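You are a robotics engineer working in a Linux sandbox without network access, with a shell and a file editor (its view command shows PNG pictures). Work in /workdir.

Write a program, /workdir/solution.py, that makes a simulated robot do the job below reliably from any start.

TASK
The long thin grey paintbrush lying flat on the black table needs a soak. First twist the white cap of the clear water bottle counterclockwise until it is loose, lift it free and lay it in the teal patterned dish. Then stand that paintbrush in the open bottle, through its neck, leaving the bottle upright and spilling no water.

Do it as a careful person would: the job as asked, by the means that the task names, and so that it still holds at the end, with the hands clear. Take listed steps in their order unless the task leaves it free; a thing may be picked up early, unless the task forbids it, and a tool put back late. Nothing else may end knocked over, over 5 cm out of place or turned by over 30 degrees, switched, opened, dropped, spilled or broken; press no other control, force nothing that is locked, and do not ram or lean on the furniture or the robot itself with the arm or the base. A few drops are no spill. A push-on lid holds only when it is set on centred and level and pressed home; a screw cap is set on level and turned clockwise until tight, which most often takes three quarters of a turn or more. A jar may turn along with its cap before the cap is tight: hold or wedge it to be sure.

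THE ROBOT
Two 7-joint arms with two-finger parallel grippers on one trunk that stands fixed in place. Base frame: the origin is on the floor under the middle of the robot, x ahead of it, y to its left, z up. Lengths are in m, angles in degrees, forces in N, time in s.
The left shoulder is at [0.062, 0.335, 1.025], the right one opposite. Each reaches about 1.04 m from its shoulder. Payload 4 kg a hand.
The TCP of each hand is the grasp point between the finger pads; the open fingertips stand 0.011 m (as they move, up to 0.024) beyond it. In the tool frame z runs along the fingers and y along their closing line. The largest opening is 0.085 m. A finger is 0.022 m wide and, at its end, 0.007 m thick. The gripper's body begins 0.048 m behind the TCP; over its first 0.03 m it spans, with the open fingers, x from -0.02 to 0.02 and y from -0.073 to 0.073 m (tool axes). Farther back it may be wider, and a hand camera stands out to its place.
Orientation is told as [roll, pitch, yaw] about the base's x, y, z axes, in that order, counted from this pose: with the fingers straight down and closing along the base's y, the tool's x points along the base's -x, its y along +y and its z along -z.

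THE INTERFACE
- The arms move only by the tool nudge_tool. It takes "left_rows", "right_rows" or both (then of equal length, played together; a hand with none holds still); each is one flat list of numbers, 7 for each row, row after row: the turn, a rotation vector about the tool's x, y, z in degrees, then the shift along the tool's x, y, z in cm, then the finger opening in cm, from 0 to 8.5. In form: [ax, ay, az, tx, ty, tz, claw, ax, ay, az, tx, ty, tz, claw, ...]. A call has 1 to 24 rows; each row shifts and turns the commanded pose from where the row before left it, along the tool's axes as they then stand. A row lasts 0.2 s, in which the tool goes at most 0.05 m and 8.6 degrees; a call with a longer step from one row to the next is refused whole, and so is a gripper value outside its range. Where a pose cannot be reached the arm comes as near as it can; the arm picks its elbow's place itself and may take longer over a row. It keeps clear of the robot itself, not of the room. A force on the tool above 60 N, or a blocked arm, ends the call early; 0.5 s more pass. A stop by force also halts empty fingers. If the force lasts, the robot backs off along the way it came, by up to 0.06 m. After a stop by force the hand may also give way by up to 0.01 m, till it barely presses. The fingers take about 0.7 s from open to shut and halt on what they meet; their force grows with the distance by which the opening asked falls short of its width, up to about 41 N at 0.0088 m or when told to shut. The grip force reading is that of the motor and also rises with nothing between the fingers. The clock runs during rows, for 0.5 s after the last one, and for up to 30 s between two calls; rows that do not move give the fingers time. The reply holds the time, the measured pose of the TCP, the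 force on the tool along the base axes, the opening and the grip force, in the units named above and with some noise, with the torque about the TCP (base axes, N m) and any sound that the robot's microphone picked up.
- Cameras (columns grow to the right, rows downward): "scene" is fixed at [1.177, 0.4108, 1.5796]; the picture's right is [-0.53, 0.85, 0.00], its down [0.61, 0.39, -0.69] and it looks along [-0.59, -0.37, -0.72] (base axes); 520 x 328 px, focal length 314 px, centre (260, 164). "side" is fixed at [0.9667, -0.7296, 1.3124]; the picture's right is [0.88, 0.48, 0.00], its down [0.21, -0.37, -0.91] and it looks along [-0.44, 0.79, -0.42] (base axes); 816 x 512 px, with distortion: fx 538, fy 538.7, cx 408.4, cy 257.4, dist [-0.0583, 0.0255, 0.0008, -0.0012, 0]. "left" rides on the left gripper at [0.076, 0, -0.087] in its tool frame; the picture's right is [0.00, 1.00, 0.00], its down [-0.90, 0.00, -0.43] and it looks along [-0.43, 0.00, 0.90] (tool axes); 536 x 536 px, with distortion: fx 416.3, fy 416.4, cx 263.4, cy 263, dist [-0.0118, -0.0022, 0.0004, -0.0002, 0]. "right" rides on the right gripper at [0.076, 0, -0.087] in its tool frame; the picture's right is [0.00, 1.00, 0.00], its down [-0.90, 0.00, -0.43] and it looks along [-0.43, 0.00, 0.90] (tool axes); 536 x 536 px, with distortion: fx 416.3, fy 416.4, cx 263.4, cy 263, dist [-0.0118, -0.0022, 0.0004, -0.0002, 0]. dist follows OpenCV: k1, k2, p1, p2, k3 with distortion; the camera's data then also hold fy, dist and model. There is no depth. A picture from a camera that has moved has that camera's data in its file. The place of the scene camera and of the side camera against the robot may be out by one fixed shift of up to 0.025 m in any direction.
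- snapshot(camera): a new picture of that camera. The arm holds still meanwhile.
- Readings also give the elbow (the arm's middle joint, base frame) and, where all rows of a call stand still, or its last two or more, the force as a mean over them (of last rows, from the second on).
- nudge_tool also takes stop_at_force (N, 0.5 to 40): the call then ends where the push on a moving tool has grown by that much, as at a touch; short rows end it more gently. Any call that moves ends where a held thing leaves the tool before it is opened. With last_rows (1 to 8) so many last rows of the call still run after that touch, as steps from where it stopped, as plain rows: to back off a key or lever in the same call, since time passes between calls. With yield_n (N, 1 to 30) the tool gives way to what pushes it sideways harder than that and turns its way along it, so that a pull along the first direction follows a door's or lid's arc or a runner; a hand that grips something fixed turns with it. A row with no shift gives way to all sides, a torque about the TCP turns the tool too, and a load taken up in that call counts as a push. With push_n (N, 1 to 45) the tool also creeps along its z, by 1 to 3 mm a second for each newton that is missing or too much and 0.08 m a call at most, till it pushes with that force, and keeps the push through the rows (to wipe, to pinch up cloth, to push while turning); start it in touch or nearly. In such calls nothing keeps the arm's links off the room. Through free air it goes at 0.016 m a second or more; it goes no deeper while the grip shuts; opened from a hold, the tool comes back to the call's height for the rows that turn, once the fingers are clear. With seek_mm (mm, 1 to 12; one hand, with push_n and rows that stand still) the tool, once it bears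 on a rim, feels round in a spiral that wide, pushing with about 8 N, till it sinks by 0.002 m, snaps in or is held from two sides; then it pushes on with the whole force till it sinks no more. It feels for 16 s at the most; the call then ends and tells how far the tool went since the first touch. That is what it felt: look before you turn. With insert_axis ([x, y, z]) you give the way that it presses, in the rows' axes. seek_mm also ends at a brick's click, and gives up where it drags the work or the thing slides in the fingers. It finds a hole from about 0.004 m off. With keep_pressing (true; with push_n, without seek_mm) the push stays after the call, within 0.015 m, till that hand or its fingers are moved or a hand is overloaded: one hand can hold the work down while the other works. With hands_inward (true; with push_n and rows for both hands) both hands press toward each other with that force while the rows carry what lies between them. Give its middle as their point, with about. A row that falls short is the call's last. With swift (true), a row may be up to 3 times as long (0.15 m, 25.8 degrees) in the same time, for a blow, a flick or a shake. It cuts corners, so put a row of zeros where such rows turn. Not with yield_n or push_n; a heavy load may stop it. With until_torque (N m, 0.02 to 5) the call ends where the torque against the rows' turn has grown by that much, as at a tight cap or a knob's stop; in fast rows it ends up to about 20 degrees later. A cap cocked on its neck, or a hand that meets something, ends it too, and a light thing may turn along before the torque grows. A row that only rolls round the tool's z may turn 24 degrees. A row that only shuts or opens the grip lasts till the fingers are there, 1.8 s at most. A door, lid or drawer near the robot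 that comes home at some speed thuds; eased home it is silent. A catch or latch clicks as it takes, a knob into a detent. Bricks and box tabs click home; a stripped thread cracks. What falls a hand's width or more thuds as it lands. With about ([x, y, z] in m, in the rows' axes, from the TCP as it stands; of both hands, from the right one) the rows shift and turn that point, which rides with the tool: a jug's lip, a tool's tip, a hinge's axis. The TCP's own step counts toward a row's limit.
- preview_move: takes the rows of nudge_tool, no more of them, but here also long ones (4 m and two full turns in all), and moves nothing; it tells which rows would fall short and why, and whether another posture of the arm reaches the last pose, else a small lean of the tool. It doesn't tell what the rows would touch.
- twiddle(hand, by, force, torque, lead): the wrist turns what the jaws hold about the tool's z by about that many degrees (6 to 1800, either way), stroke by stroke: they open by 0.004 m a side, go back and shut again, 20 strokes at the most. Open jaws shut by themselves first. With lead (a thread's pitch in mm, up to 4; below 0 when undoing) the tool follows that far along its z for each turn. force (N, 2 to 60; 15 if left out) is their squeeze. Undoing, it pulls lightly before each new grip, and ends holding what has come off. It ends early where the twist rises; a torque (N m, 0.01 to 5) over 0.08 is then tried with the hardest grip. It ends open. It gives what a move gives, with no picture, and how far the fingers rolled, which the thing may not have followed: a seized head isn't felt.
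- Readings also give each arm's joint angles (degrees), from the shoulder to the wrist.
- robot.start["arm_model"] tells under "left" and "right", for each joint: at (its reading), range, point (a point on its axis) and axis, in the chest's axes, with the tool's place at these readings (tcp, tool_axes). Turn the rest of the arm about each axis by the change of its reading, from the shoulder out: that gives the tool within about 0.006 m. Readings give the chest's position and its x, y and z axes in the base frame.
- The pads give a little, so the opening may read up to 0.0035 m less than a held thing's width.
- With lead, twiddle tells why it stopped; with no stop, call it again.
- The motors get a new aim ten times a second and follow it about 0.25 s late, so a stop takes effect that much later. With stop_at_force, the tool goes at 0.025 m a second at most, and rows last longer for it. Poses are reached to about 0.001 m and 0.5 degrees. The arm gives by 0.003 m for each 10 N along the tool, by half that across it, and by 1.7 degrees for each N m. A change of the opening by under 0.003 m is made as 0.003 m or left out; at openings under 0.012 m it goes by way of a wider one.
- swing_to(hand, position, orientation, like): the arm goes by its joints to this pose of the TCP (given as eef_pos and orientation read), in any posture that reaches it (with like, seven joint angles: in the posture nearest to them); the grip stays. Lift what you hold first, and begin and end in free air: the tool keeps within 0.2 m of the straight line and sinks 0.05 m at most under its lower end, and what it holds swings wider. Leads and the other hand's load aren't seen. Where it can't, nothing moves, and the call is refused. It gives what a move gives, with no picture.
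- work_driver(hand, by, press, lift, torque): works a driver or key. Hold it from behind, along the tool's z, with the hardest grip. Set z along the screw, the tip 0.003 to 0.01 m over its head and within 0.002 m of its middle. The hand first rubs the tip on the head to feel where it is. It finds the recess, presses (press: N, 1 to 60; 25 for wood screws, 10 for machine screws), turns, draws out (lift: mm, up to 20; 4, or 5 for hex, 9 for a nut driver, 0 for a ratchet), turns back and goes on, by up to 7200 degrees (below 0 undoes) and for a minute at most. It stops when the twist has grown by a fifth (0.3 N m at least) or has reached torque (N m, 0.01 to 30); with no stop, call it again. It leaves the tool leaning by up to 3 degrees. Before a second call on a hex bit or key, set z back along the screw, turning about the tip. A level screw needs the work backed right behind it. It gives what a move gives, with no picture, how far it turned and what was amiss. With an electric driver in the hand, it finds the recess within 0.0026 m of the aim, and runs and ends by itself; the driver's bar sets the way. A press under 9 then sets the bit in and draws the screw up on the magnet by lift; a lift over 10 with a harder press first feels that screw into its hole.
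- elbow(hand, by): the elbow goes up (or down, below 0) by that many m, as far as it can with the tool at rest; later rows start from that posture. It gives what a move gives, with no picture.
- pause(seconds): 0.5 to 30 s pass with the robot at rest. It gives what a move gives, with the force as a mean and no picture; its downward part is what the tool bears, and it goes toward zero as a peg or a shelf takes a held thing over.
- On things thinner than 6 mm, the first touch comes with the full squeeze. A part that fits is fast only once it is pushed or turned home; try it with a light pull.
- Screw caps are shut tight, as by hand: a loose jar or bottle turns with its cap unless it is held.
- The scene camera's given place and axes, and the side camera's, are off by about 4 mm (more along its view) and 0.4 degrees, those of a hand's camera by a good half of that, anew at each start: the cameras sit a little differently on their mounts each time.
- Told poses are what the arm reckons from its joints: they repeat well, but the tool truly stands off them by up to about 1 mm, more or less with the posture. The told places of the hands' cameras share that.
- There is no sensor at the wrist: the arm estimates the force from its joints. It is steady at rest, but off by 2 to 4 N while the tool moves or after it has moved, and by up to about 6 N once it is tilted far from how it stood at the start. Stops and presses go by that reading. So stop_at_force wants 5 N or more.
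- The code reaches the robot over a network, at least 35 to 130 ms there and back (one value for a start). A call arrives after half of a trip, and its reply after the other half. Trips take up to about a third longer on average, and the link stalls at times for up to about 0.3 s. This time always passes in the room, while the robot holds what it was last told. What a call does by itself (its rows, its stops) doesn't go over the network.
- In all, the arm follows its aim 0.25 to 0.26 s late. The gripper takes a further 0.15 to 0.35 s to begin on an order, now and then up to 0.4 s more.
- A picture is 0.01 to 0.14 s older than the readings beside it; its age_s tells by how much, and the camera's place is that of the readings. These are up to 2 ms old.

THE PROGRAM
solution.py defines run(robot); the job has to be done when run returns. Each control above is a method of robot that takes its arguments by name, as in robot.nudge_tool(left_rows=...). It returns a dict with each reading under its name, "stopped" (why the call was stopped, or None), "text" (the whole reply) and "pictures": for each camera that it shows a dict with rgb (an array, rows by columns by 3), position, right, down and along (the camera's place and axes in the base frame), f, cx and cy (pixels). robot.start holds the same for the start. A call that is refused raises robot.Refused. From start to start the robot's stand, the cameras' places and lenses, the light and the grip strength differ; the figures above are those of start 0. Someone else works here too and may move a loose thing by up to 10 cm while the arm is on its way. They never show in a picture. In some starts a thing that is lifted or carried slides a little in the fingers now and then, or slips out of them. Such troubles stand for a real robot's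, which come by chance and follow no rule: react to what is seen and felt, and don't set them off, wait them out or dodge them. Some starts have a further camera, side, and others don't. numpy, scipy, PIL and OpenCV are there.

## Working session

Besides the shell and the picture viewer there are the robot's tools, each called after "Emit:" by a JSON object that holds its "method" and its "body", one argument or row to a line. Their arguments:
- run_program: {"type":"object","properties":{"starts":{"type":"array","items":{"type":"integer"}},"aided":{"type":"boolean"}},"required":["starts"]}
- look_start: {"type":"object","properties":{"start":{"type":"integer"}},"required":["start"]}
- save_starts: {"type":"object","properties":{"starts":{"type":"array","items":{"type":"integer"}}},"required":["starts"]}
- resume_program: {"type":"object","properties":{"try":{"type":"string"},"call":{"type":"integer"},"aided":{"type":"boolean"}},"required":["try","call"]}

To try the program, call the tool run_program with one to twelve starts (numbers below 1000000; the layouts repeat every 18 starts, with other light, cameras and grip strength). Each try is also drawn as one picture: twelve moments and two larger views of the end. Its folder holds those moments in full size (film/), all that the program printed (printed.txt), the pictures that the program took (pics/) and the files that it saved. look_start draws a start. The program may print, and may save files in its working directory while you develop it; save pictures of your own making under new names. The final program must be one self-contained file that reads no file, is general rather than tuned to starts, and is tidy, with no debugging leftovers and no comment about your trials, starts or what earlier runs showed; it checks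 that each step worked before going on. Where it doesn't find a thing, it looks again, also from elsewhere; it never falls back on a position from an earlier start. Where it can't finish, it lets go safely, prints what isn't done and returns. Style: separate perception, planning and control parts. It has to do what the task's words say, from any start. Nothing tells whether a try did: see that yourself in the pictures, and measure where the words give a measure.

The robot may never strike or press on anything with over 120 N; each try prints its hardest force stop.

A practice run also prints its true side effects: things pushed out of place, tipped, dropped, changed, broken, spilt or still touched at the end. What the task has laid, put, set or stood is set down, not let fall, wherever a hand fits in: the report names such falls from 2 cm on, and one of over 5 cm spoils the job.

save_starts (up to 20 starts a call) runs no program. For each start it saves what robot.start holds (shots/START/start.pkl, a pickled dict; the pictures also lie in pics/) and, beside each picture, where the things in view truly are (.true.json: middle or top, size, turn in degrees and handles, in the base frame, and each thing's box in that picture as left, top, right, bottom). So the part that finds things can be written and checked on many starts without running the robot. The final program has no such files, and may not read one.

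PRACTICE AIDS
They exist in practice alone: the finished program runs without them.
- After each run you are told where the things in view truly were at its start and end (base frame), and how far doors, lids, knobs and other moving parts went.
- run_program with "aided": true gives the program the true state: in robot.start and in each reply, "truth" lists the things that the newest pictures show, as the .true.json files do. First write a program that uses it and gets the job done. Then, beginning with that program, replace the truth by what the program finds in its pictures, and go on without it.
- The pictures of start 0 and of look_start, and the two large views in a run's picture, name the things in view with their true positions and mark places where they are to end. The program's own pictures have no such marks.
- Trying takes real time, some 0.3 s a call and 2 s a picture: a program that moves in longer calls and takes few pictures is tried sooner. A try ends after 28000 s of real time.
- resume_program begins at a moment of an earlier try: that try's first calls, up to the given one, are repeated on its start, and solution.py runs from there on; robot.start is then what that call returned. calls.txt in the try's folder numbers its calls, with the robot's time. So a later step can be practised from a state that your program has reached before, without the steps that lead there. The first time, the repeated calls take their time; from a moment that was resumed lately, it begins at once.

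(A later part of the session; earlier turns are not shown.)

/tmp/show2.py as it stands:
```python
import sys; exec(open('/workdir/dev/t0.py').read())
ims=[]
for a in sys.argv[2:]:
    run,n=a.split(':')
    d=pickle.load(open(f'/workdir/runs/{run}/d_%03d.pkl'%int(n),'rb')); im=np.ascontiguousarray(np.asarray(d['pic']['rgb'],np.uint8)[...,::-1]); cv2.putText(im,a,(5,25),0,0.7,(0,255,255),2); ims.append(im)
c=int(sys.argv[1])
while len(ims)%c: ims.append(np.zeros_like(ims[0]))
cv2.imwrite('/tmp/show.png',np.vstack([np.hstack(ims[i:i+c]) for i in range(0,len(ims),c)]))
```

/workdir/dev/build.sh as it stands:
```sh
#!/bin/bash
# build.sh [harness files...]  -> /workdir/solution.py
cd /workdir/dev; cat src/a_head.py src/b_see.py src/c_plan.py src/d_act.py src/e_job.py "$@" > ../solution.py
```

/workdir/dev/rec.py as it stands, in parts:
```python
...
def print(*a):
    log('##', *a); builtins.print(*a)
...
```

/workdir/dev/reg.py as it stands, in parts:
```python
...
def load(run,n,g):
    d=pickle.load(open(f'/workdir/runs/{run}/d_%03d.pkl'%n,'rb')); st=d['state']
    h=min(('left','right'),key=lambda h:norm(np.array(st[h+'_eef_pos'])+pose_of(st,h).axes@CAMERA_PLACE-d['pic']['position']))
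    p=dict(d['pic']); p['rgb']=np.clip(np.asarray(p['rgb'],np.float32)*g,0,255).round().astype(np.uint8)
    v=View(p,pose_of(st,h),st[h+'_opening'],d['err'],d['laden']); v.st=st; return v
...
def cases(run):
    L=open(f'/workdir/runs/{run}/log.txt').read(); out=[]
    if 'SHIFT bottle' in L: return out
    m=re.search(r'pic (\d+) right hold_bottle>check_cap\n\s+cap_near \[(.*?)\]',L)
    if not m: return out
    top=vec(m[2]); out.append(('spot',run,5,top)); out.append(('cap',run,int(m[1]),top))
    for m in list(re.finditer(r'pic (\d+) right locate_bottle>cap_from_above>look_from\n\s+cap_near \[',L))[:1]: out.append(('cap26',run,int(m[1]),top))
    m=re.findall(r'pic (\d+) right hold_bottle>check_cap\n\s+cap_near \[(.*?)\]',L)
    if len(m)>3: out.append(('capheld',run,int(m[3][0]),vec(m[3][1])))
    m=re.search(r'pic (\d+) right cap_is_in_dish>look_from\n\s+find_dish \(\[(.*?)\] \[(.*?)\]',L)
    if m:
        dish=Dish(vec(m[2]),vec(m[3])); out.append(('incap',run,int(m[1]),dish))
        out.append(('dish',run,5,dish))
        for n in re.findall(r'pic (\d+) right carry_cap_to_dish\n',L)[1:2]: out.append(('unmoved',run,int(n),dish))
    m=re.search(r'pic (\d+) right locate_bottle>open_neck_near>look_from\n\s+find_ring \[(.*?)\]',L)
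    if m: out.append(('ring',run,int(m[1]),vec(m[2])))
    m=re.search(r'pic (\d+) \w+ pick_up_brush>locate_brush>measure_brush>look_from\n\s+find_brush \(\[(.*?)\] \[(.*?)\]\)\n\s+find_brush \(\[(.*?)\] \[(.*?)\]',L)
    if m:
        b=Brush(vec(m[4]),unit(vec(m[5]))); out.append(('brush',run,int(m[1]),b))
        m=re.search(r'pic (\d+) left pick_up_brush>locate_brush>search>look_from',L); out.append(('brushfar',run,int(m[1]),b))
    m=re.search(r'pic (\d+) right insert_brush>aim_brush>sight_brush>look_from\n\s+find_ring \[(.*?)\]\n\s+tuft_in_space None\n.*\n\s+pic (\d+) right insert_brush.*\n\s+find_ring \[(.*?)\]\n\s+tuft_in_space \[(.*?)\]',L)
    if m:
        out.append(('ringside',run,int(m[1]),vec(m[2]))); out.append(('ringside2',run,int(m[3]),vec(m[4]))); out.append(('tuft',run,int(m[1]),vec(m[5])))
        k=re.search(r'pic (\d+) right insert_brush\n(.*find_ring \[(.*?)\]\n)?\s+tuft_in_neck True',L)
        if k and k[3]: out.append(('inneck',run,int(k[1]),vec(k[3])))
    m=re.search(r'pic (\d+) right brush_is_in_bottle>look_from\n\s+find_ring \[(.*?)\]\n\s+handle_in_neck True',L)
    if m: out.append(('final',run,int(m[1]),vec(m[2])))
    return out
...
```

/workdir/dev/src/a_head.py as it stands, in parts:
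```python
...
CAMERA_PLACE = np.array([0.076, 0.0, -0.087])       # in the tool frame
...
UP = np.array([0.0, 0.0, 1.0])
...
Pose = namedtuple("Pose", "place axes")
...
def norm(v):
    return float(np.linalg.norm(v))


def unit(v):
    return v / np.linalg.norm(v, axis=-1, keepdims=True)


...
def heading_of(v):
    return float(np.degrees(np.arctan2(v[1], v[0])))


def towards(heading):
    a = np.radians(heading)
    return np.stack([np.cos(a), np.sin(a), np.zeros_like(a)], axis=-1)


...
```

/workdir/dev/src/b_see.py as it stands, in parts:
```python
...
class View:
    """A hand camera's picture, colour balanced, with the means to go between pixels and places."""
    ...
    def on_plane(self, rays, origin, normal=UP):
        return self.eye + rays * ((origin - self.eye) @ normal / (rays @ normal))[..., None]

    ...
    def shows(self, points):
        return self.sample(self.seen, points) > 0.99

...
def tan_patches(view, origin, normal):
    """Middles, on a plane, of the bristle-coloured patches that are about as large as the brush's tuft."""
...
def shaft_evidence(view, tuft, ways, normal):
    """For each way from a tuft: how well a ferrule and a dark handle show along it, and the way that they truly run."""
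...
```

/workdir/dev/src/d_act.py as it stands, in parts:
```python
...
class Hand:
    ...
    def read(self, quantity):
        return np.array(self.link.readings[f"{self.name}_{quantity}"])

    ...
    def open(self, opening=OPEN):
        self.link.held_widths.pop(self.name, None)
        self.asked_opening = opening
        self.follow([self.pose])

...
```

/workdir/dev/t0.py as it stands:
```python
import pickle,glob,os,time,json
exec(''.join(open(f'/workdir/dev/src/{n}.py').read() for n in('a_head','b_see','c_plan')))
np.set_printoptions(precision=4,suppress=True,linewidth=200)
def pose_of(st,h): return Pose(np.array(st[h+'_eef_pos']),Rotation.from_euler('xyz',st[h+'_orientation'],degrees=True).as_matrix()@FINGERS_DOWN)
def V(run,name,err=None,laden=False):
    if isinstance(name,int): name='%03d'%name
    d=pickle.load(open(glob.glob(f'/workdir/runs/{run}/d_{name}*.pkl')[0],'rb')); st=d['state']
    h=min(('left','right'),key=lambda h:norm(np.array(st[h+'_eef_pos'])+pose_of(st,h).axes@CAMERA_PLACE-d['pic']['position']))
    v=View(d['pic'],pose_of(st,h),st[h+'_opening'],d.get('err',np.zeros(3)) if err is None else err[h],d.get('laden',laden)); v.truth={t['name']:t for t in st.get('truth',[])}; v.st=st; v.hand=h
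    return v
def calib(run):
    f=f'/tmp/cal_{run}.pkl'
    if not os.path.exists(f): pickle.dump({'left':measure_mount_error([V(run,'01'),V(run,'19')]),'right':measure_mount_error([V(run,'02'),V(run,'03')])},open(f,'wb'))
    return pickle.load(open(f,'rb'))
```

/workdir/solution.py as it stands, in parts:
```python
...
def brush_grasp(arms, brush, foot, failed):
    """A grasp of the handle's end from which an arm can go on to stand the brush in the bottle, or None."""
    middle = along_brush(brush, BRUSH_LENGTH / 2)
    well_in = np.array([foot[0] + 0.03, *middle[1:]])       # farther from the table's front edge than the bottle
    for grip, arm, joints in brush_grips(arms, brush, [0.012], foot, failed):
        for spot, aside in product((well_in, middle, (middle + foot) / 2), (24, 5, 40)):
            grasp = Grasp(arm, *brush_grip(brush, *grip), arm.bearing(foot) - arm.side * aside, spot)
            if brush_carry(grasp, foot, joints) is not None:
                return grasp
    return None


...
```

View /tmp/show.png

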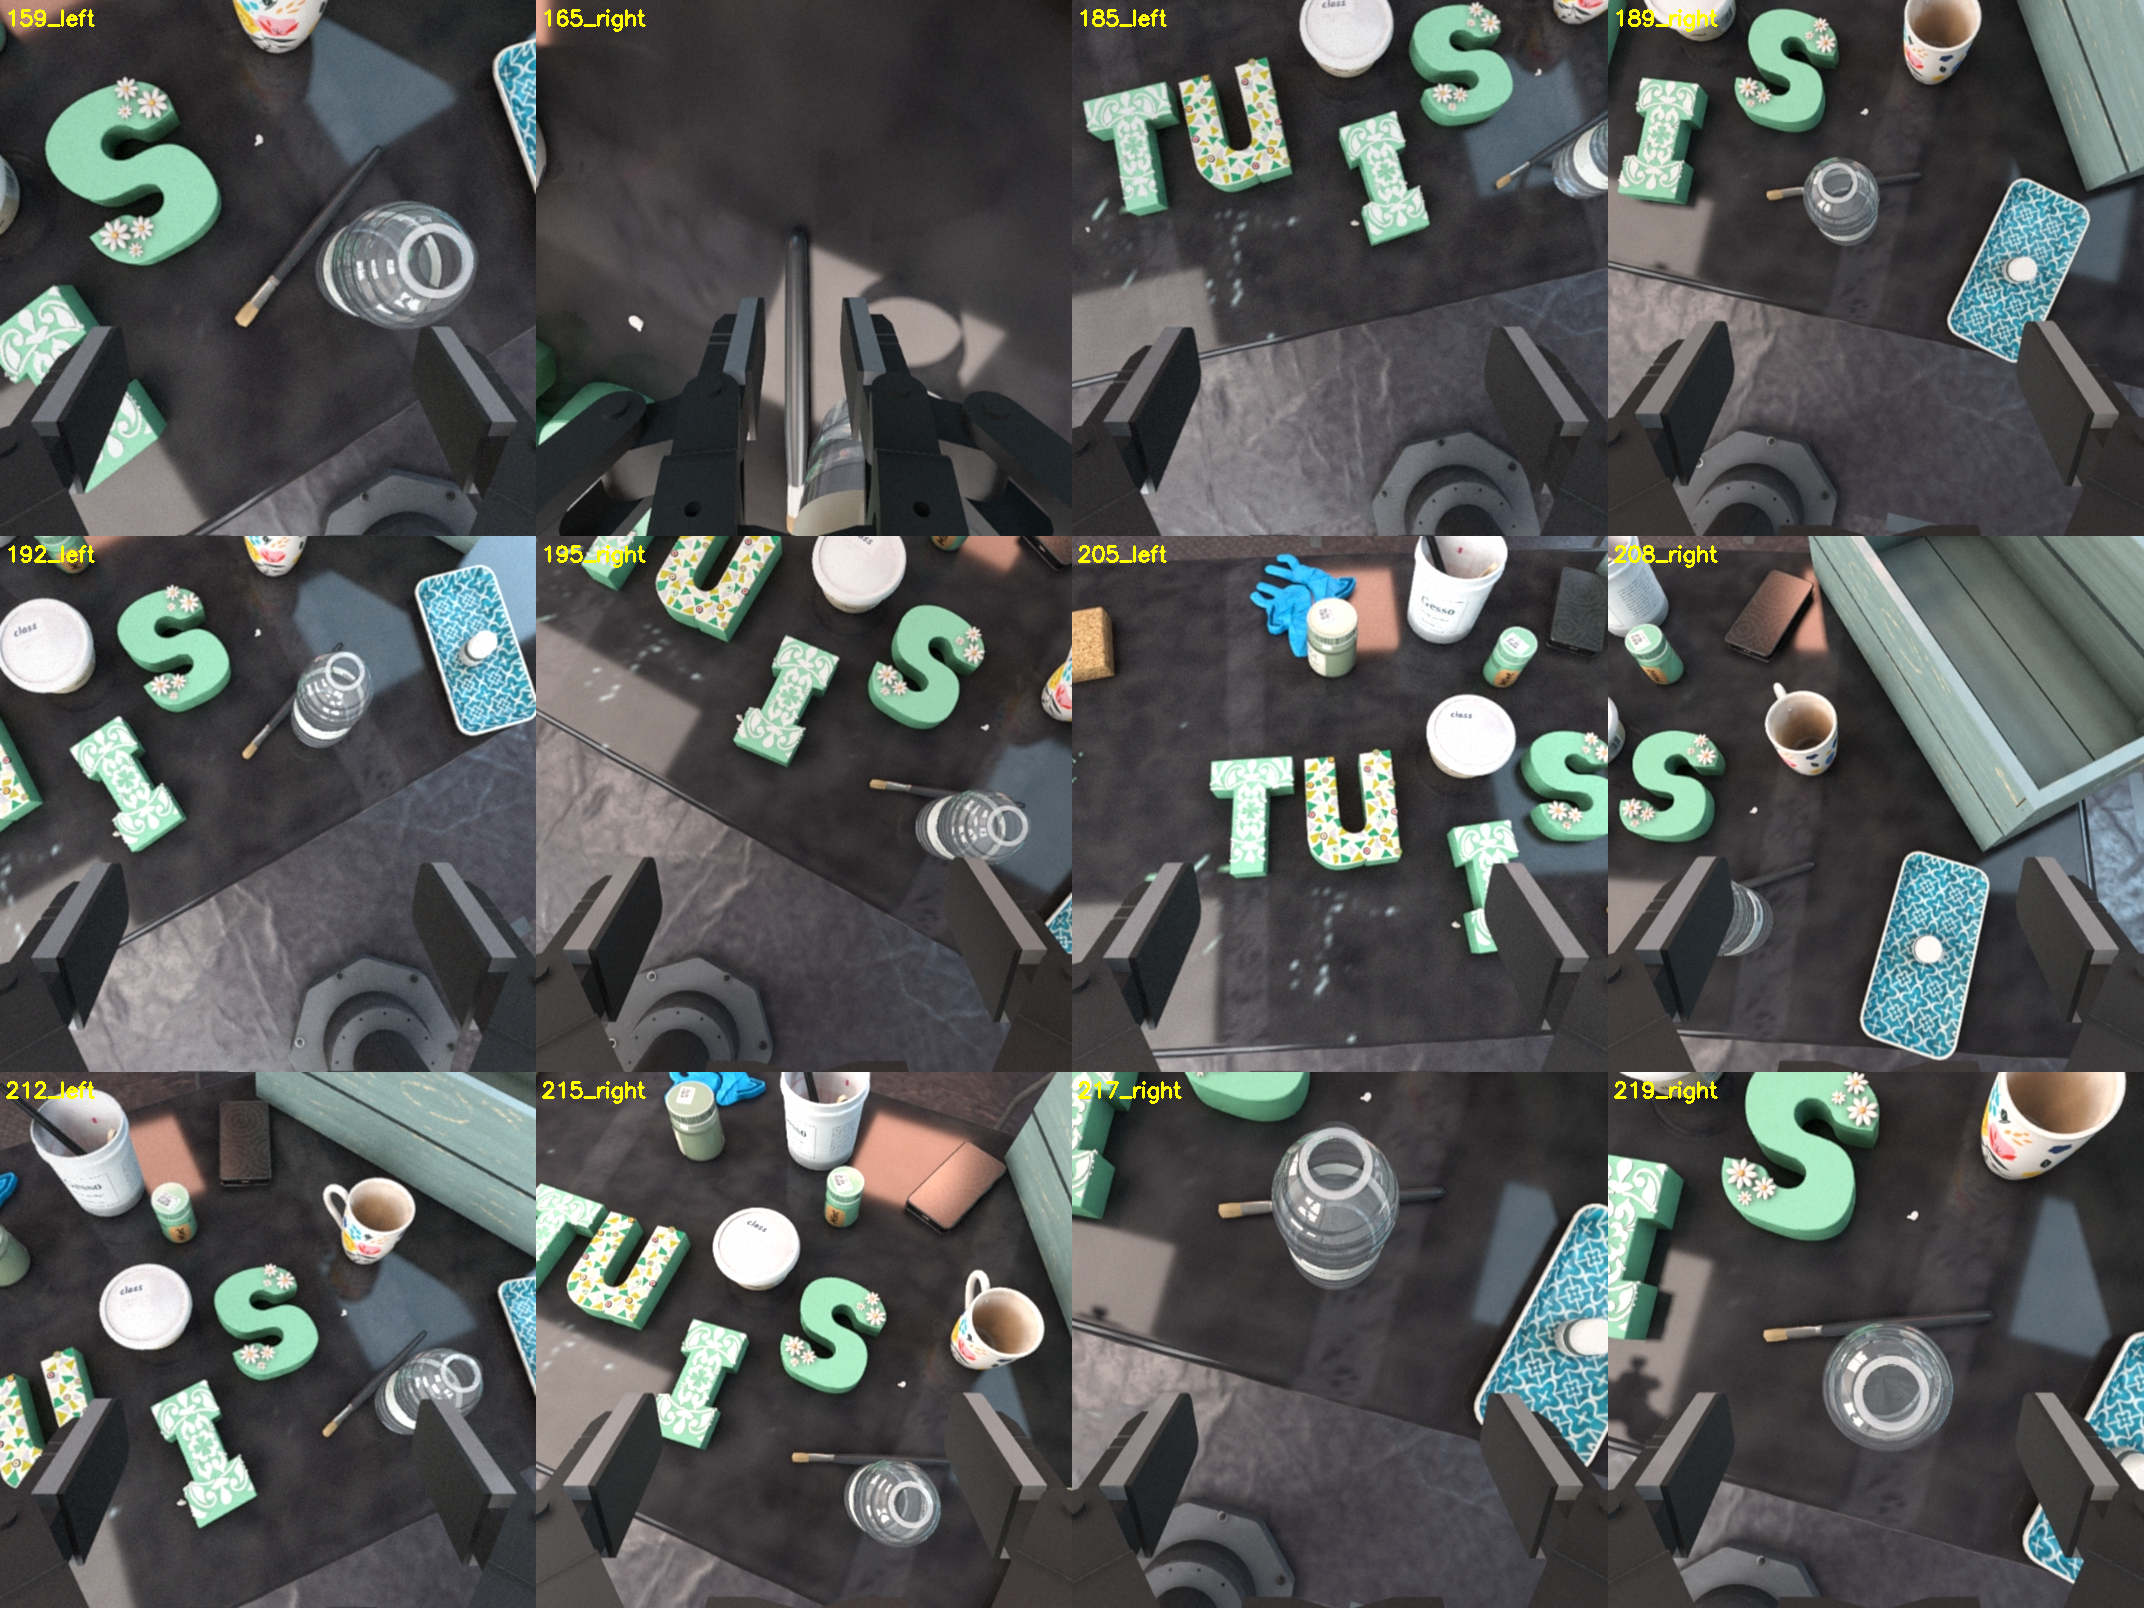

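```bash
cd /workdir/dev; cat >> t0.py <<'EOF'
def P(run,name,err=np.zeros(3),opening=0.085):
    """A view from a clean run's pics/."""
    f=glob.glob(f'/workdir/runs/{run}/pics/%03d_[lr]*.png'%name)[0]
    p=json.load(open(f[:-3]+'json')); p['rgb']=cv2.imread(f)[...,::-1]
    cam=np.array([p['right'],p['down'],p['along']]); t=np.array([[0,1,0],[-0.903,0,-0.43],[-0.43,0,0.903]])
    u,_,w=np.linalg.svd(cam.T@t); R=u@w
    v=View(p,Pose(np.array(p['position'])-R@CAMERA_PLACE,R),opening,err,False); v.hand=f.split('_')[-1][:-4]; return v
def cands(view,z):
    out=[]
    for tuft in tan_patches(view, z * UP, UP):
        score, ways = shaft_evidence(view, tuft, towards(np.arange(0, 360, 1.0)), UP)
        way = ways[np.argmax(score)]
        for _ in range(2):
            score, (way,) = shaft_evidence(view, tuft, way[None], UP)
        out.append((round(float(score[0]),2),tuft[:2].round(3),round(heading_of(way),1)))
    return sorted(out,key=lambda c:-c[0])
EOF
cat > /tmp/p3.py <<'EOF'
exec(open('/workdir/dev/t0.py').read())
R='035_start3109'
for n in (128,131,135,138,142,145,148,152,155,157,159,185,189,192,195,205,208,212,215,217,219,263,265,267):
    v=P(R,n); print(n,v.hand,cands(v,0.7455)[:3])
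EOF
python3 /tmp/p3.py; sed -n '160,175p' ../runs/035_start3109/calls.txt >/dev/null
```

```text
128 left [(0.66, array([ 0.786, -0.044]), -71.4), (0.42, array([0.889, 0.317]), 19.4), (0.39, array([0.881, 0.234]), -84.0)]
131 right [(0.33, array([ 0.789, -0.043]), -70.6), (0.3, array([ 1.004, -0.166]), 12.0), (0.24, array([0.911, 0.022]), -53.4)]
135 left [(0.57, array([ 0.786, -0.043]), -70.9), (0.3, array([0.881, 0.247]), -84.0), (0.26, array([ 1.013, -0.178]), 109.8)]
138 right [(0.65, array([ 0.789, -0.043]), -71.2), (0.32, array([0.911, 0.01 ]), 18.8), (0.31, array([0.886, 0.244]), 30.0)]
142 left [(0.27, array([0.885, 0.221]), -28.3), (0.26, array([0.961, 0.314]), 35.0), (0.23, array([0.999, 0.284]), -80.5)]
145 right [(0.21, array([ 1.044, -0.221]), -171.3), (0.2, array([ 1.064, -0.191]), -145.1)]
148 left [(0.31, array([ 0.905, -0.006]), 97.3), (0.3, array([0.955, 0.325]), 93.8), (0.3, array([0.884, 0.229]), -86.0)]
152 right [(0.29, array([ 0.989, -0.058]), 126.2), (0.28, array([ 0.973, -0.212]), 93.7), (0.26, array([0.908, 0.028]), -53.4)]
155 left [(0.71, array([ 0.786, -0.043]), -70.4), (0.33, array([0.904, 0.008]), 18.7), (0.31, array([ 1.014, -0.181]), -21.6)]
157 left [(0.37, array([ 0.787, -0.044]), -71.3), (0.25, array([ 0.996, -0.067]), -171.6), (0.17, array([0.913, 0.021]), -53.7)]
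159 left [(0.78, array([ 0.786, -0.043]), -70.7), (0.29, array([ 0.961, -0.154]), -84.8), (0.28, array([ 0.971, -0.225]), 75.3)]
185 left [(0.61, array([ 0.776, -0.047]), -69.2), (0.42, array([0.888, 0.317]), 19.4), (0.38, array([0.997, 0.298]), -171.9)]
189 right [(0.37, array([ 0.978, -0.224]), -26.2), (0.31, array([ 0.973, -0.215]), -30.2), (0.28, array([ 1.004, -0.166]), 12.0)]
192 left [(0.48, array([ 0.777, -0.046]), -69.3), (0.3, array([0.908, 0.012]), -89.7), (0.3, array([0.881, 0.246]), -84.0)]
195 right [(0.54, array([ 0.78 , -0.046]), -68.4), (0.26, array([ 0.955, -0.15 ]), -179.4), (0.22, array([ 0.992, -0.075]), 4.8)]
205 left [(0.31, array([ 0.905, -0.006]), 97.0), (0.28, array([0.955, 0.325]), 93.9), (0.27, array([0.994, 0.293]), 141.3)]
208 right [(0.29, array([ 1.07 , -0.182]), 11.9), (0.29, array([ 1.069, -0.19 ]), 14.7), (0.25, array([0.908, 0.029]), -53.5)]
212 left [(0.66, array([ 0.777, -0.046]), -69.6), (0.35, array([ 1.024, -0.188]), -15.9), (0.31, array([ 1.012, -0.181]), -18.3)]
215 right [(0.72, array([ 0.78 , -0.046]), -69.6), (0.29, array([0.96 , 0.343]), 164.5), (0.26, array([ 1.009, -0.175]), -11.7)]
217 right [(0.32, array([ 0.78 , -0.046]), -31.5)]
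219 right [(0.62, array([ 0.78 , -0.046]), -69.8), (0.29, array([ 0.955, -0.163]), -72.8), (0.28, array([0.909, 0.022]), 156.0)]
263 right [(0.73, array([ 0.779, -0.046]), -69.5), (0.34, array([ 1.007, -0.176]), -10.5), (0.3, array([0.959, 0.342]), 164.0)]
265 right [(0.27, array([ 0.78 , -0.046]), -95.1)]
267 right [(0.63, array([ 0.78 , -0.046]), -69.9), (0.29, array([0.909, 0.022]), 156.0), (0.28, array([ 0.954, -0.163]), -72.4)]
```

```bash
cd /workdir/dev; cat > t15.py <<'EOF'
import os; os.environ['OMP_NUM_THREADS']='1'
exec(open('/workdir/dev/t0.py').read())
cv2.setNumThreads(1)
import re,sys
from multiprocessing import Pool
def vec(s): return np.array([float(x) for x in s.split()])
def cases():
    out=[]
    for f in sorted(glob.glob('/workdir/runs/0[13][0-9]_*/log.txt')):
        run=f.split('/')[-2]; pend=[]
        if int(run[:3])<13: continue
        for l in open(f):
            m=re.match(r'\s+pic (\d+) \w+ pick_up_brush>locate_brush>(\w+)',l)
            if m: pend.append((int(m[1]),m[2]))
            m=re.match(r'\s+brush_in_space \(\[(.*?)\] \[(.*?)\]',l)
            if m:
                out+=[(run,n,k,vec(m[1]),vec(m[2])) for n,k in pend]; pend=[]
            if 'SHIFT' in l or 'hover' in l: pend=[]
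    return out
def test(c):
    run,n,k,t,a=c; v=V(run,n); C=cands(v,0.7455)
    p=v.on_plane(unit(t-v.eye),0.7455*UP)
    true=[x for x in C if norm(x[1]-p[:2])<0.015]; false=[x for x in C if norm(x[1]-p[:2])>=0.015]
    e=v.on_plane(unit(t+0.15*a-v.eye),0.7455*UP)
    return run,n,k,(true[0][0] if true else -1),(abs((true[0][2]-heading_of(e-p)+180)%360-180) if true else 0),(false[0] if false else (0,)),bool(v.shows(t))
if __name__=='__main__':
    C=cases(); print(len(C))
    with Pool(2) as p: R=p.map(test,C,4)
    pickle.dump(R,open('/tmp/t15.pkl','wb'))
    for k in ('search','measure_brush'):
        r=[x for x in R if x[2]==k]
        print(k,len(r)); bins=[-2,0,.3,.4,.45,.5,.55,.6,.65,.7,.8,1.01]; print(bins)
        print(' true ',np.histogram([x[3] for x in r if x[6]],bins)[0]); print(' false',np.histogram([x[5][0] for x in r],bins)[0])
        print(' wrong way',[(x[0],x[1],x[3],round(x[4])) for x in r if x[4]>5 and x[3]>0.4])
        print(' top false',[(x[0],x[1],x[5],x[3]) for x in sorted(r,key=lambda x:-x[5][0])[:12]])
EOF
time python3 t15.py
```

```text
590
search 128
[-2, 0, 0.3, 0.4, 0.45, 0.5, 0.55, 0.6, 0.65, 0.7, 0.8, 1.01]
 true  [ 0  1  0  0  0  1  4  4 11 27 66]
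 false [ 0 19 49 17 22 13  5  2  1  0  0]
 wrong way [('033_start48', 36, 0.9, 83)]
 top false [('013_start15', 17, (0.68, array([0.889, 0.307]), 174.2), 0.88), ('032_start89', 17, (0.61, array([0.835, 0.31 ]), 174.0), 0.83), ('033_start82', 17, (0.61, array([0.89 , 0.318]), 177.9), 0.92), ('013_start21', 18, (0.58, array([0.892, 0.361]), 178.5), 0.79), ('032_start111', 21, (0.56, array([0.886, 0.371]), -176.9), 0.76), ('033_start48', 33, (0.56, array([0.885, 0.361]), 176.4), 0.53), ('033_start48', 36, (0.56, array([0.893, 0.38 ]), -172.3), 0.9), ('034_start2004', 21, (0.56, array([ 1.018, -0.123]), -10.5), 0.82), ('033_start48', 43, (0.54, array([ 0.994, -0.032]), 166.8), 0.7), ('033_start48', 47, (0.54, array([ 0.993, -0.032]), 167.0), 0.7), ('033_start48', 65, (0.54, array([ 0.993, -0.033]), 166.6), 0.69), ('033_start48', 75, (0.54, array([ 0.994, -0.032]), 166.8), 0.67)]
measure_brush 176
[-2, 0, 0.3, 0.4, 0.45, 0.5, 0.55, 0.6, 0.65, 0.7, 0.8, 1.01]
 true  [  0   0   0   0   0   0   0   0   0   3 173]
 false [ 0 85 42 11  7  6  6  3  0  3 13]
 wrong way []
 top false [('034_start2006', 26, (0.9, array([0.786, 0.342]), -103.9), 0.93), ('013_start22', 69, (0.87, array([0.748, 0.281]), -67.9), 0.89), ('013_start22', 70, (0.86, array([0.747, 0.283]), -67.8), 0.89), ('013_start22', 56, (0.85, array([0.747, 0.279]), -66.6), 0.88), ('034_start2003', 35, (0.84, array([0.721, 0.008]), 124.6), 0.87), ('013_start22', 62, (0.83, array([0.747, 0.28 ]), -67.2), 0.9), ('034_start2003', 44, (0.83, array([0.7  , 0.043]), 123.7), 0.89), ('013_start22', 51, (0.82, array([0.747, 0.278]), -66.8), 0.89), ('013_start22', 55, (0.82, array([0.747, 0.279]), -66.8), 0.88), ('034_start2003', 50, (0.82, array([0.7  , 0.043]), 123.8), 0.88), ('013_start22', 44, (0.81, array([0.747, 0.281]), -66.9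), 0.88), ('013_start22', 63, (0.81, array([0.746, 0.282]), -67.0), 0.88)]
real	2m29.643s
user	4m10.941s
sys	0m41.223s
```

```bash
cd /workdir/dev; cat > /tmp/p4.py <<'EOF'
exec(open('/workdir/dev/t0.py').read())
import re
def vec(s): return np.array([float(x) for x in s.replace(',',' ').split()])
for f in sorted(glob.glob('/workdir/runs/0[013][0-9]_*/log.txt')):
    run=f.split('/')[-2]
    if run[:3] not in ('008','013','032','033','034'): continue
    L=open(f).read()
    slips=len(re.findall('## .*slip',L))
    T=re.findall(r'find_ring \[(.*?)\]\n\s+tuft_in_space \[(.*?)\]',L)
    print(run,slips,[((vec(t)-vec(r))*1000).round(0) for r,t in T], 'widths',re.findall(r'lift_brush nudge . \d+ \[.*?\] ([\d.]+)',L)[-3:])
EOF
python3 /tmp/p4.py; python3 /tmp/show2.py 3 034_start2006:26 013_start22:69 034_start2003:35
```

```text
008_start1 0 [array([-2.,  1., 46.]), array([-1., -0., 50.])] widths []
008_start10 1 [array([-3.,  1., 41.]), array([ 2., -1., 50.]), array([-1., -2., 51.])] widths []
008_start11 0 [array([-1., -1., 49.])] widths []
008_start12 2 [array([-3., -1., 45.])] widths []
008_start2 1 [array([-1., -4., 44.]), array([-1., -2., 49.]), array([ 0., -0., 50.])] widths []
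008_start3 0 [] widths []
008_start4 1 [] widths []
008_start5 0 [array([-1.,  2., 48.]), array([ 1.,  0., 49.])] widths []
008_start6 0 [array([-1., -0., 43.])] widths []
008_start7 0 [array([-1., -1., 47.]), array([-1.,  1., 48.]), array([-2., -3., 51.]), array([-3.,  2., 45.]), array([-0., -1., 50.]), array([-1.,  1., 50.]), array([-2.,  1., 45.]), array([ 1.,  2., 49.]), array([-1.,  0., 51.])] widths []
008_start8 0 [array([-1., -2., 42.])] widths []
008_start9 1 [array([ 1., -3., 41.])] widths []
013_start13 0 [] widths []
013_start14 0 [array([-3.,  0., 47.])] widths ['0.0088', '0.0088', '0.0088']
013_start15 0 [array([-2.,  1., 47.])] widths ['0.0088', '0.0088', '0.0088']
013_start16 0 [array([-2.,  2., 47.])] widths ['0.009', '0.009', '0.009']
013_start17 0 [array([-2., -0., 50.])] widths ['0.0089', '0.0089', '0.0089']
013_start18 0 [array([-5., -1., 46.])] widths ['0.009', '0.009', '0.009']
013_start19 0 [array([-1., -2., 46.])] widths ['0.0088', '0.0088', '0.0088']
013_start20 0 [array([-1., -1., 46.])] widths ['0.0088', '0.0088', '0.0088']
013_start21 0 [array([-2.,  1., 46.])] widths ['0.0088', '0.0088', '0.0088']
013_start22 3 [] widths ['0.0', '0.0088', '0.0']
013_start23 0 [array([-3., -2., 49.])] widths ['0.0088', '0.0088', '0.0088']
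013_start24 0 [array([-1.,  0., 49.])] widths ['0.0089', '0.0089', '0.0089']
032_start103 0 [array([-3.,  1., 42.])] widths ['0.0089', '0.0089', '0.0089']
032_start110 0 [array([-1.,  2., 43.])] widths ['0.0083', '0.0083', '0.0083']
032_start111 0 [array([-3.,  3., 47.])] widths ['0.009', '0.009', '0.009']
032_start117 0 [array([-1., -1., 46.])] widths ['0.0088', '0.0088', '0.0088']
032_start48 0 [array([ 40., -60.,  58.]), array([ 1.,  2., 49.])] widths ['0.0088', '0.0085', '0.0085']
032_start51 0 [array([-2.,  1., 46.])] widths ['0.009', '0.009', '0.009']
032_start73 0 [array([-0.,  4., 44.])] widths ['0.0089', '0.0089', '0.0089']
032_start82 0 [array([-3.,  2., 43.])] widths ['0.0086', '0.0086', '0.0086']
032_start86 0 [array([-1.,  2., 44.])] widths ['0.0088', '0.0088', '0.0088']
032_start89 0 [array([-1.,  2., 39.])] widths ['0.0088', '0.0084', '0.0084']
032_start95 0 [array([-1.,  4., 47.])] widths ['0.0087', '0.0087', '0.0087']
032_start99 0 [array([ 0.,  0., 40.])] widths ['0.0083', '0.0083', '0.0083']
033_start111 0 [array([-1.,  4., 47.])] widths ['0.009', '0.009', '0.009']
033_start22 0 [array([-3.,  3., 45.])] widths ['0.0088', '0.0088', '0.0088']
033_start48 2 [array([  8., -12.,  44.]), array([ 1.,  1., 50.])] widths ['0.0', '0.0085', '0.0085']
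033_start82 0 [array([-5., -2., 42.])] widths ['0.0086', '0.0086', '0.0086']
034_start2001 0 [array([-1., -1., 42.])] widths ['0.0087', '0.0087', '0.0087']
034_start2002 2 [array([-1., -1., 47.])] widths ['0.0', '0.009', '0.009']
034_start2003 4 [array([-3.,  5., 42.])] widths ['0.0086', '0.0086', '0.0086']
034_start2004 0 [array([-2.,  1., 47.])] widths ['0.0088', '0.0088', '0.0088']
034_start2005 5 [array([-1.,  5., 49.])] widths ['0.0087', '0.0087', '0.0087']
034_start2006 1 [array([-3., -4., 46.])] widths ['0.0', '0.0088', '0.0088']
034_start2007 0 [array([-2.,  2., 43.])] widths ['0.0089', '0.0089', '0.0089']
034_start2008 0 [array([-3., -1., 45.])] widths ['0.009', '0.009', '0.009']
034_start2009 0 [array([-1.,  5., 47.])] widths ['0.0087', '0.0087', '0.0087']
034_start2010 0 [array([-3.,  2., 40.])] widths ['0.0089', '0.0089', '0.0089']
034_start2011 0 [array([-6., -2., 41.])] widths ['0.0088', '0.0088', '0.0088']
034_start2012 0 [array([-3.,  2., 47.])] widths ['0.0089', '0.0089', '0.0089']
```

View /tmp/show.png

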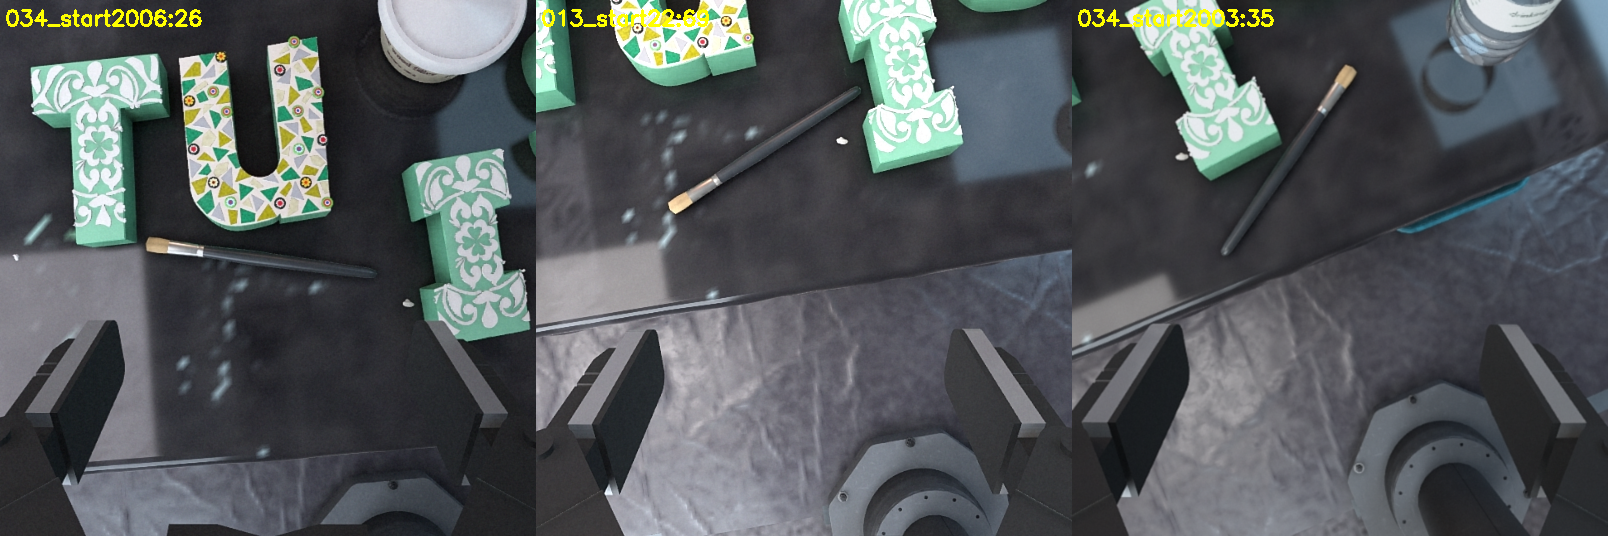

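```bash
cd /workdir/dev; cp ../solution.py /workdir/dev/good_035.py; ./build.sh rec.py; sed -i 's/brush_grips(arms, brush, \[0.012\], foot, failed)/brush_grips(arms, brush, [0.04], foot, failed)/' ../solution.py; grep -n 'brush_grips(arms, brush, \[0.0' ../solution.py
```

```text
810:    for grip, arm, joints in brush_grips(arms, brush, [0.04], foot, failed):
821:    grips = list(brush_grips(arms, brush, [0.09, 0.06, 0.12, 0.035, 0.15, 0.165], foot, failed))
```

Emit:
{"method": "run_program", "body": {
  "starts": [3101,3102,3104,3105,3107,3108,3109,3112,2002,2003,2005,2006]
}}

```text
start 3101: the program ran to its end; ended at 216 s after 111 calls; force stops 0; side effects: none; picture: runs/036_start3101/film.png
truly, at the start (base frame, m): water bottle middle [0.72, -0.14, 0.832], turned -90.0 degrees; grey paintbrush middle [0.69, 0.32, 0.746], turned 0.0 degrees
truly, at the end (base frame, m): water bottle middle [0.721, -0.141, 0.832], turned -91.0 degrees; grey paintbrush middle [0.72, -0.139, 0.844], turned -59.0 degrees; bottle cap middle [0.704, -0.36, 0.764], turned -118.0 degrees; patterned dish middle [0.702, -0.364, 0.75], turned 166.0 degrees
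Done: the cap lies in the dish and the brush stands in the bottle.

start 3102: the program ran to its end; ended at 263 s after 137 calls; force stops 0; side effects: none; picture: runs/036_start3102/film.png
truly, at the start (base frame, m): water bottle middle [0.77, -0.09, 0.832], turned -90.0 degrees; grey paintbrush middle [0.74, 0.37, 0.746], turned 0.0 degrees
truly, at the end (base frame, m): water bottle middle [0.771, -0.092, 0.832], turned -89.0 degrees; grey paintbrush middle [0.77, -0.09, 0.844], turned -52.0 degrees; bottle cap middle [0.755, -0.316, 0.764], turned -110.0 degrees; patterned dish middle [0.753, -0.314, 0.75], turned 166.0 degrees
Trouble: what the left hand held has slipped out.
Done: the cap lies in the dish and the brush stands in the bottle.

start 3104: the program ran to its end; ended at 553 s after 275 calls; force stops 0; side effects: none; picture: runs/036_start3104/film.png
truly, at the start (base frame, m): water bottle middle [0.72, -0.14, 0.832], turned -90.0 degrees; grey paintbrush middle [0.69, 0.32, 0.746], turned 0.0 degrees
truly, at the end (base frame, m): water bottle middle [0.72, -0.141, 0.832], turned -91.0 degrees; grey paintbrush middle [0.718, -0.14, 0.844], turned -13.0 degrees; bottle cap middle [0.701, -0.362, 0.764], turned -114.0 degrees; patterned dish middle [0.702, -0.364, 0.75], turned 166.0 degrees
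truly, parts that move: phone cover turns from 0 (shut) to 175 (open) degrees: -0 at the start, -0 to -0 on the way, -0 at the end
Trouble: what the left hand held has slipped out.
Trouble: what the left hand held has slipped out.
Trouble: what the left hand held has slipped out.
Trouble: the left hand cannot bring the brush to the bottle.
Done: the cap lies in the dish and the brush stands in the bottle.

start 3105: the program ran to its end; ended at 233 s after 124 calls; force stops 0; side effects: none; picture: runs/036_start3105/film.png
truly, at the start (base frame, m): water bottle middle [0.77, -0.09, 0.832], turned -90.0 degrees; grey paintbrush middle [0.74, 0.37, 0.746], turned 0.0 degrees; bottle cap middle [0.77, -0.092, 0.934], turned -90.0 degrees
truly, at the end (base frame, m): water bottle middle [0.77, -0.092, 0.832], turned -89.0 degrees; grey paintbrush middle [0.768, -0.091, 0.844], turned 119.0 degrees; bottle cap middle [0.75, -0.317, 0.764], turned -109.0 degrees; patterned dish middle [0.752, -0.314, 0.75], turned 166.0 degrees
Done: the cap lies in the dish and the brush stands in the bottle.

start 3107: the program ran to its end; ended at 348 s after 173 calls; force stops 0; side effects: none; picture: runs/036_start3107/film.png
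truly, at the start (base frame, m): water bottle middle [0.72, -0.14, 0.832], turned -90.0 degrees; grey paintbrush middle [0.69, 0.32, 0.746], turned 0.0 degrees
truly, at the end (base frame, m): water bottle middle [0.72, -0.142, 0.832], turned -91.0 degrees; grey paintbrush middle [0.718, -0.139, 0.844], turned -13.0 degrees; bottle cap middle [0.688, -0.361, 0.764], turned -156.0 degrees; patterned dish middle [0.702, -0.364, 0.75], turned 166.0 degrees
Trouble: what the left hand held has slipped out.
Trouble: what the left hand held has slipped out.
Done: the cap lies in the dish and the brush stands in the bottle.

start 3108: the program ran to its end; ended at 253 s after 123 calls; force stops 0; side effects: none; picture: runs/036_start3108/film.png
truly, at the start (base frame, m): water bottle middle [0.77, -0.09, 0.832], turned -90.0 degrees; grey paintbrush middle [0.74, 0.37, 0.746], turned 0.0 degrees
truly, at the end (base frame, m): water bottle middle [0.771, -0.091, 0.832], turned -88.0 degrees; grey paintbrush middle [0.769, -0.09, 0.844], turned -55.0 degrees; bottle cap middle [0.747, -0.32, 0.764], turned -124.0 degrees; patterned dish middle [0.752, -0.314, 0.75], turned 166.0 degrees
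Done: the cap lies in the dish and the brush stands in the bottle.

start 3109: the program ran to its end; ended at 254 s after 132 calls; force stops 0; side effects: none; picture: runs/036_start3109/film.png
truly, at the start (base frame, m): water bottle middle [0.77, -0.14, 0.832], turned -90.0 degrees; grey paintbrush middle [0.74, 0.32, 0.746], turned 0.0 degrees
truly, at the end (base frame, m): water bottle middle [0.769, -0.143, 0.832], turned -91.0 degrees; grey paintbrush middle [0.771, -0.145, 0.844], turned 120.0 degrees; bottle cap middle [0.756, -0.368, 0.764], turned -110.0 degrees; patterned dish middle [0.752, -0.364, 0.75], turned 166.0 degrees
Trouble: the left hand has not got the brush.
Done: the cap lies in the dish and the brush stands in the bottle.

start 3112: the program ran to its end; ended at 218 s after 111 calls; force stops 0; side effects: none; picture: runs/036_start3112/film.png
truly, at the start (base frame, m): water bottle middle [0.72, -0.14, 0.832], turned -90.0 degrees; grey paintbrush middle [0.69, 0.32, 0.746], turned 0.0 degrees
truly, at the end (base frame, m): water bottle middle [0.72, -0.142, 0.832], turned -91.0 degrees; grey paintbrush middle [0.719, -0.139, 0.844], turned -59.0 degrees; bottle cap middle [0.698, -0.364, 0.764], turned -121.0 degrees; patterned dish middle [0.702, -0.364, 0.75], turned 166.0 degrees
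Done: the cap lies in the dish and the brush stands in the bottle.

start 2002: the program ran to its end; ended at 277 s after 140 calls; force stops 0; side effects: none; picture: runs/036_start2002/film.png
truly, at the start (base frame, m): water bottle middle [0.77, -0.14, 0.832], turned -90.0 degrees; grey paintbrush middle [0.74, 0.32, 0.746], turned 0.0 degrees
truly, at the end (base frame, m): water bottle middle [0.769, -0.14, 0.832], turned -90.0 degrees; grey paintbrush middle [0.771, -0.143, 0.844], turned 122.0 degrees; bottle cap middle [0.753, -0.371, 0.764], turned -113.0 degrees; patterned dish middle [0.752, -0.364, 0.75], turned 166.0 degrees
Trouble: what the left hand held has slipped out.
Done: the cap lies in the dish and the brush stands in the bottle.

start 2003: the program ran to its end; ended at 243 s after 123 calls; force stops 0; side effects: none; picture: runs/036_start2003/film.png
truly, at the start (base frame, m): water bottle middle [0.72, -0.14, 0.832], turned -90.0 degrees; grey paintbrush middle [0.69, 0.32, 0.746], turned 0.0 degrees; bottle cap middle [0.72, -0.142, 0.934], turned -90.0 degrees
truly, at the end (base frame, m): water bottle middle [0.723, -0.14, 0.832], turned -90.0 degrees; grey paintbrush middle [0.72, -0.139, 0.844], turned -57.0 degrees; bottle cap middle [0.699, -0.366, 0.764], turned -111.0 degrees; patterned dish middle [0.702, -0.364, 0.75], turned 166.0 degrees
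Done: the cap lies in the dish and the brush stands in the bottle.

start 2005: the program ran to its end; ended at 223 s after 113 calls; force stops 0; side effects: none; picture: runs/036_start2005/film.png
truly, at the start (base frame, m): water bottle middle [0.77, -0.14, 0.832], turned -90.0 degrees; grey paintbrush middle [0.74, 0.32, 0.746], turned 0.0 degrees
truly, at the end (base frame, m): water bottle middle [0.77, -0.141, 0.832], turned -90.0 degrees; grey paintbrush middle [0.768, -0.139, 0.844], turned -59.0 degrees; bottle cap middle [0.748, -0.374, 0.764], turned -129.0 degrees; patterned dish middle [0.752, -0.364, 0.75], turned 166.0 degrees
Done: the cap lies in the dish and the brush stands in the bottle.

start 2006: the program ran to its end; ended at 271 s after 137 calls; force stops 0; side effects: none; picture: runs/036_start2006/film.png
truly, at the start (base frame, m): water bottle middle [0.72, -0.14, 0.832], turned -90.0 degrees; grey paintbrush middle [0.69, 0.32, 0.746], turned 0.0 degrees; bottle cap middle [0.72, -0.142, 0.934], turned -90.0 degrees
truly, at the end (base frame, m): water bottle middle [0.721, -0.141, 0.832], turned -91.0 degrees; grey paintbrush middle [0.721, -0.138, 0.844], turned -54.0 degrees; bottle cap middle [0.702, -0.359, 0.764], turned -110.0 degrees; patterned dish middle [0.702, -0.364, 0.75], turned 166.0 degrees
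Trouble: the left hand has not got the brush.
Done: the cap lies in the dish and the brush stands in the bottle.
```

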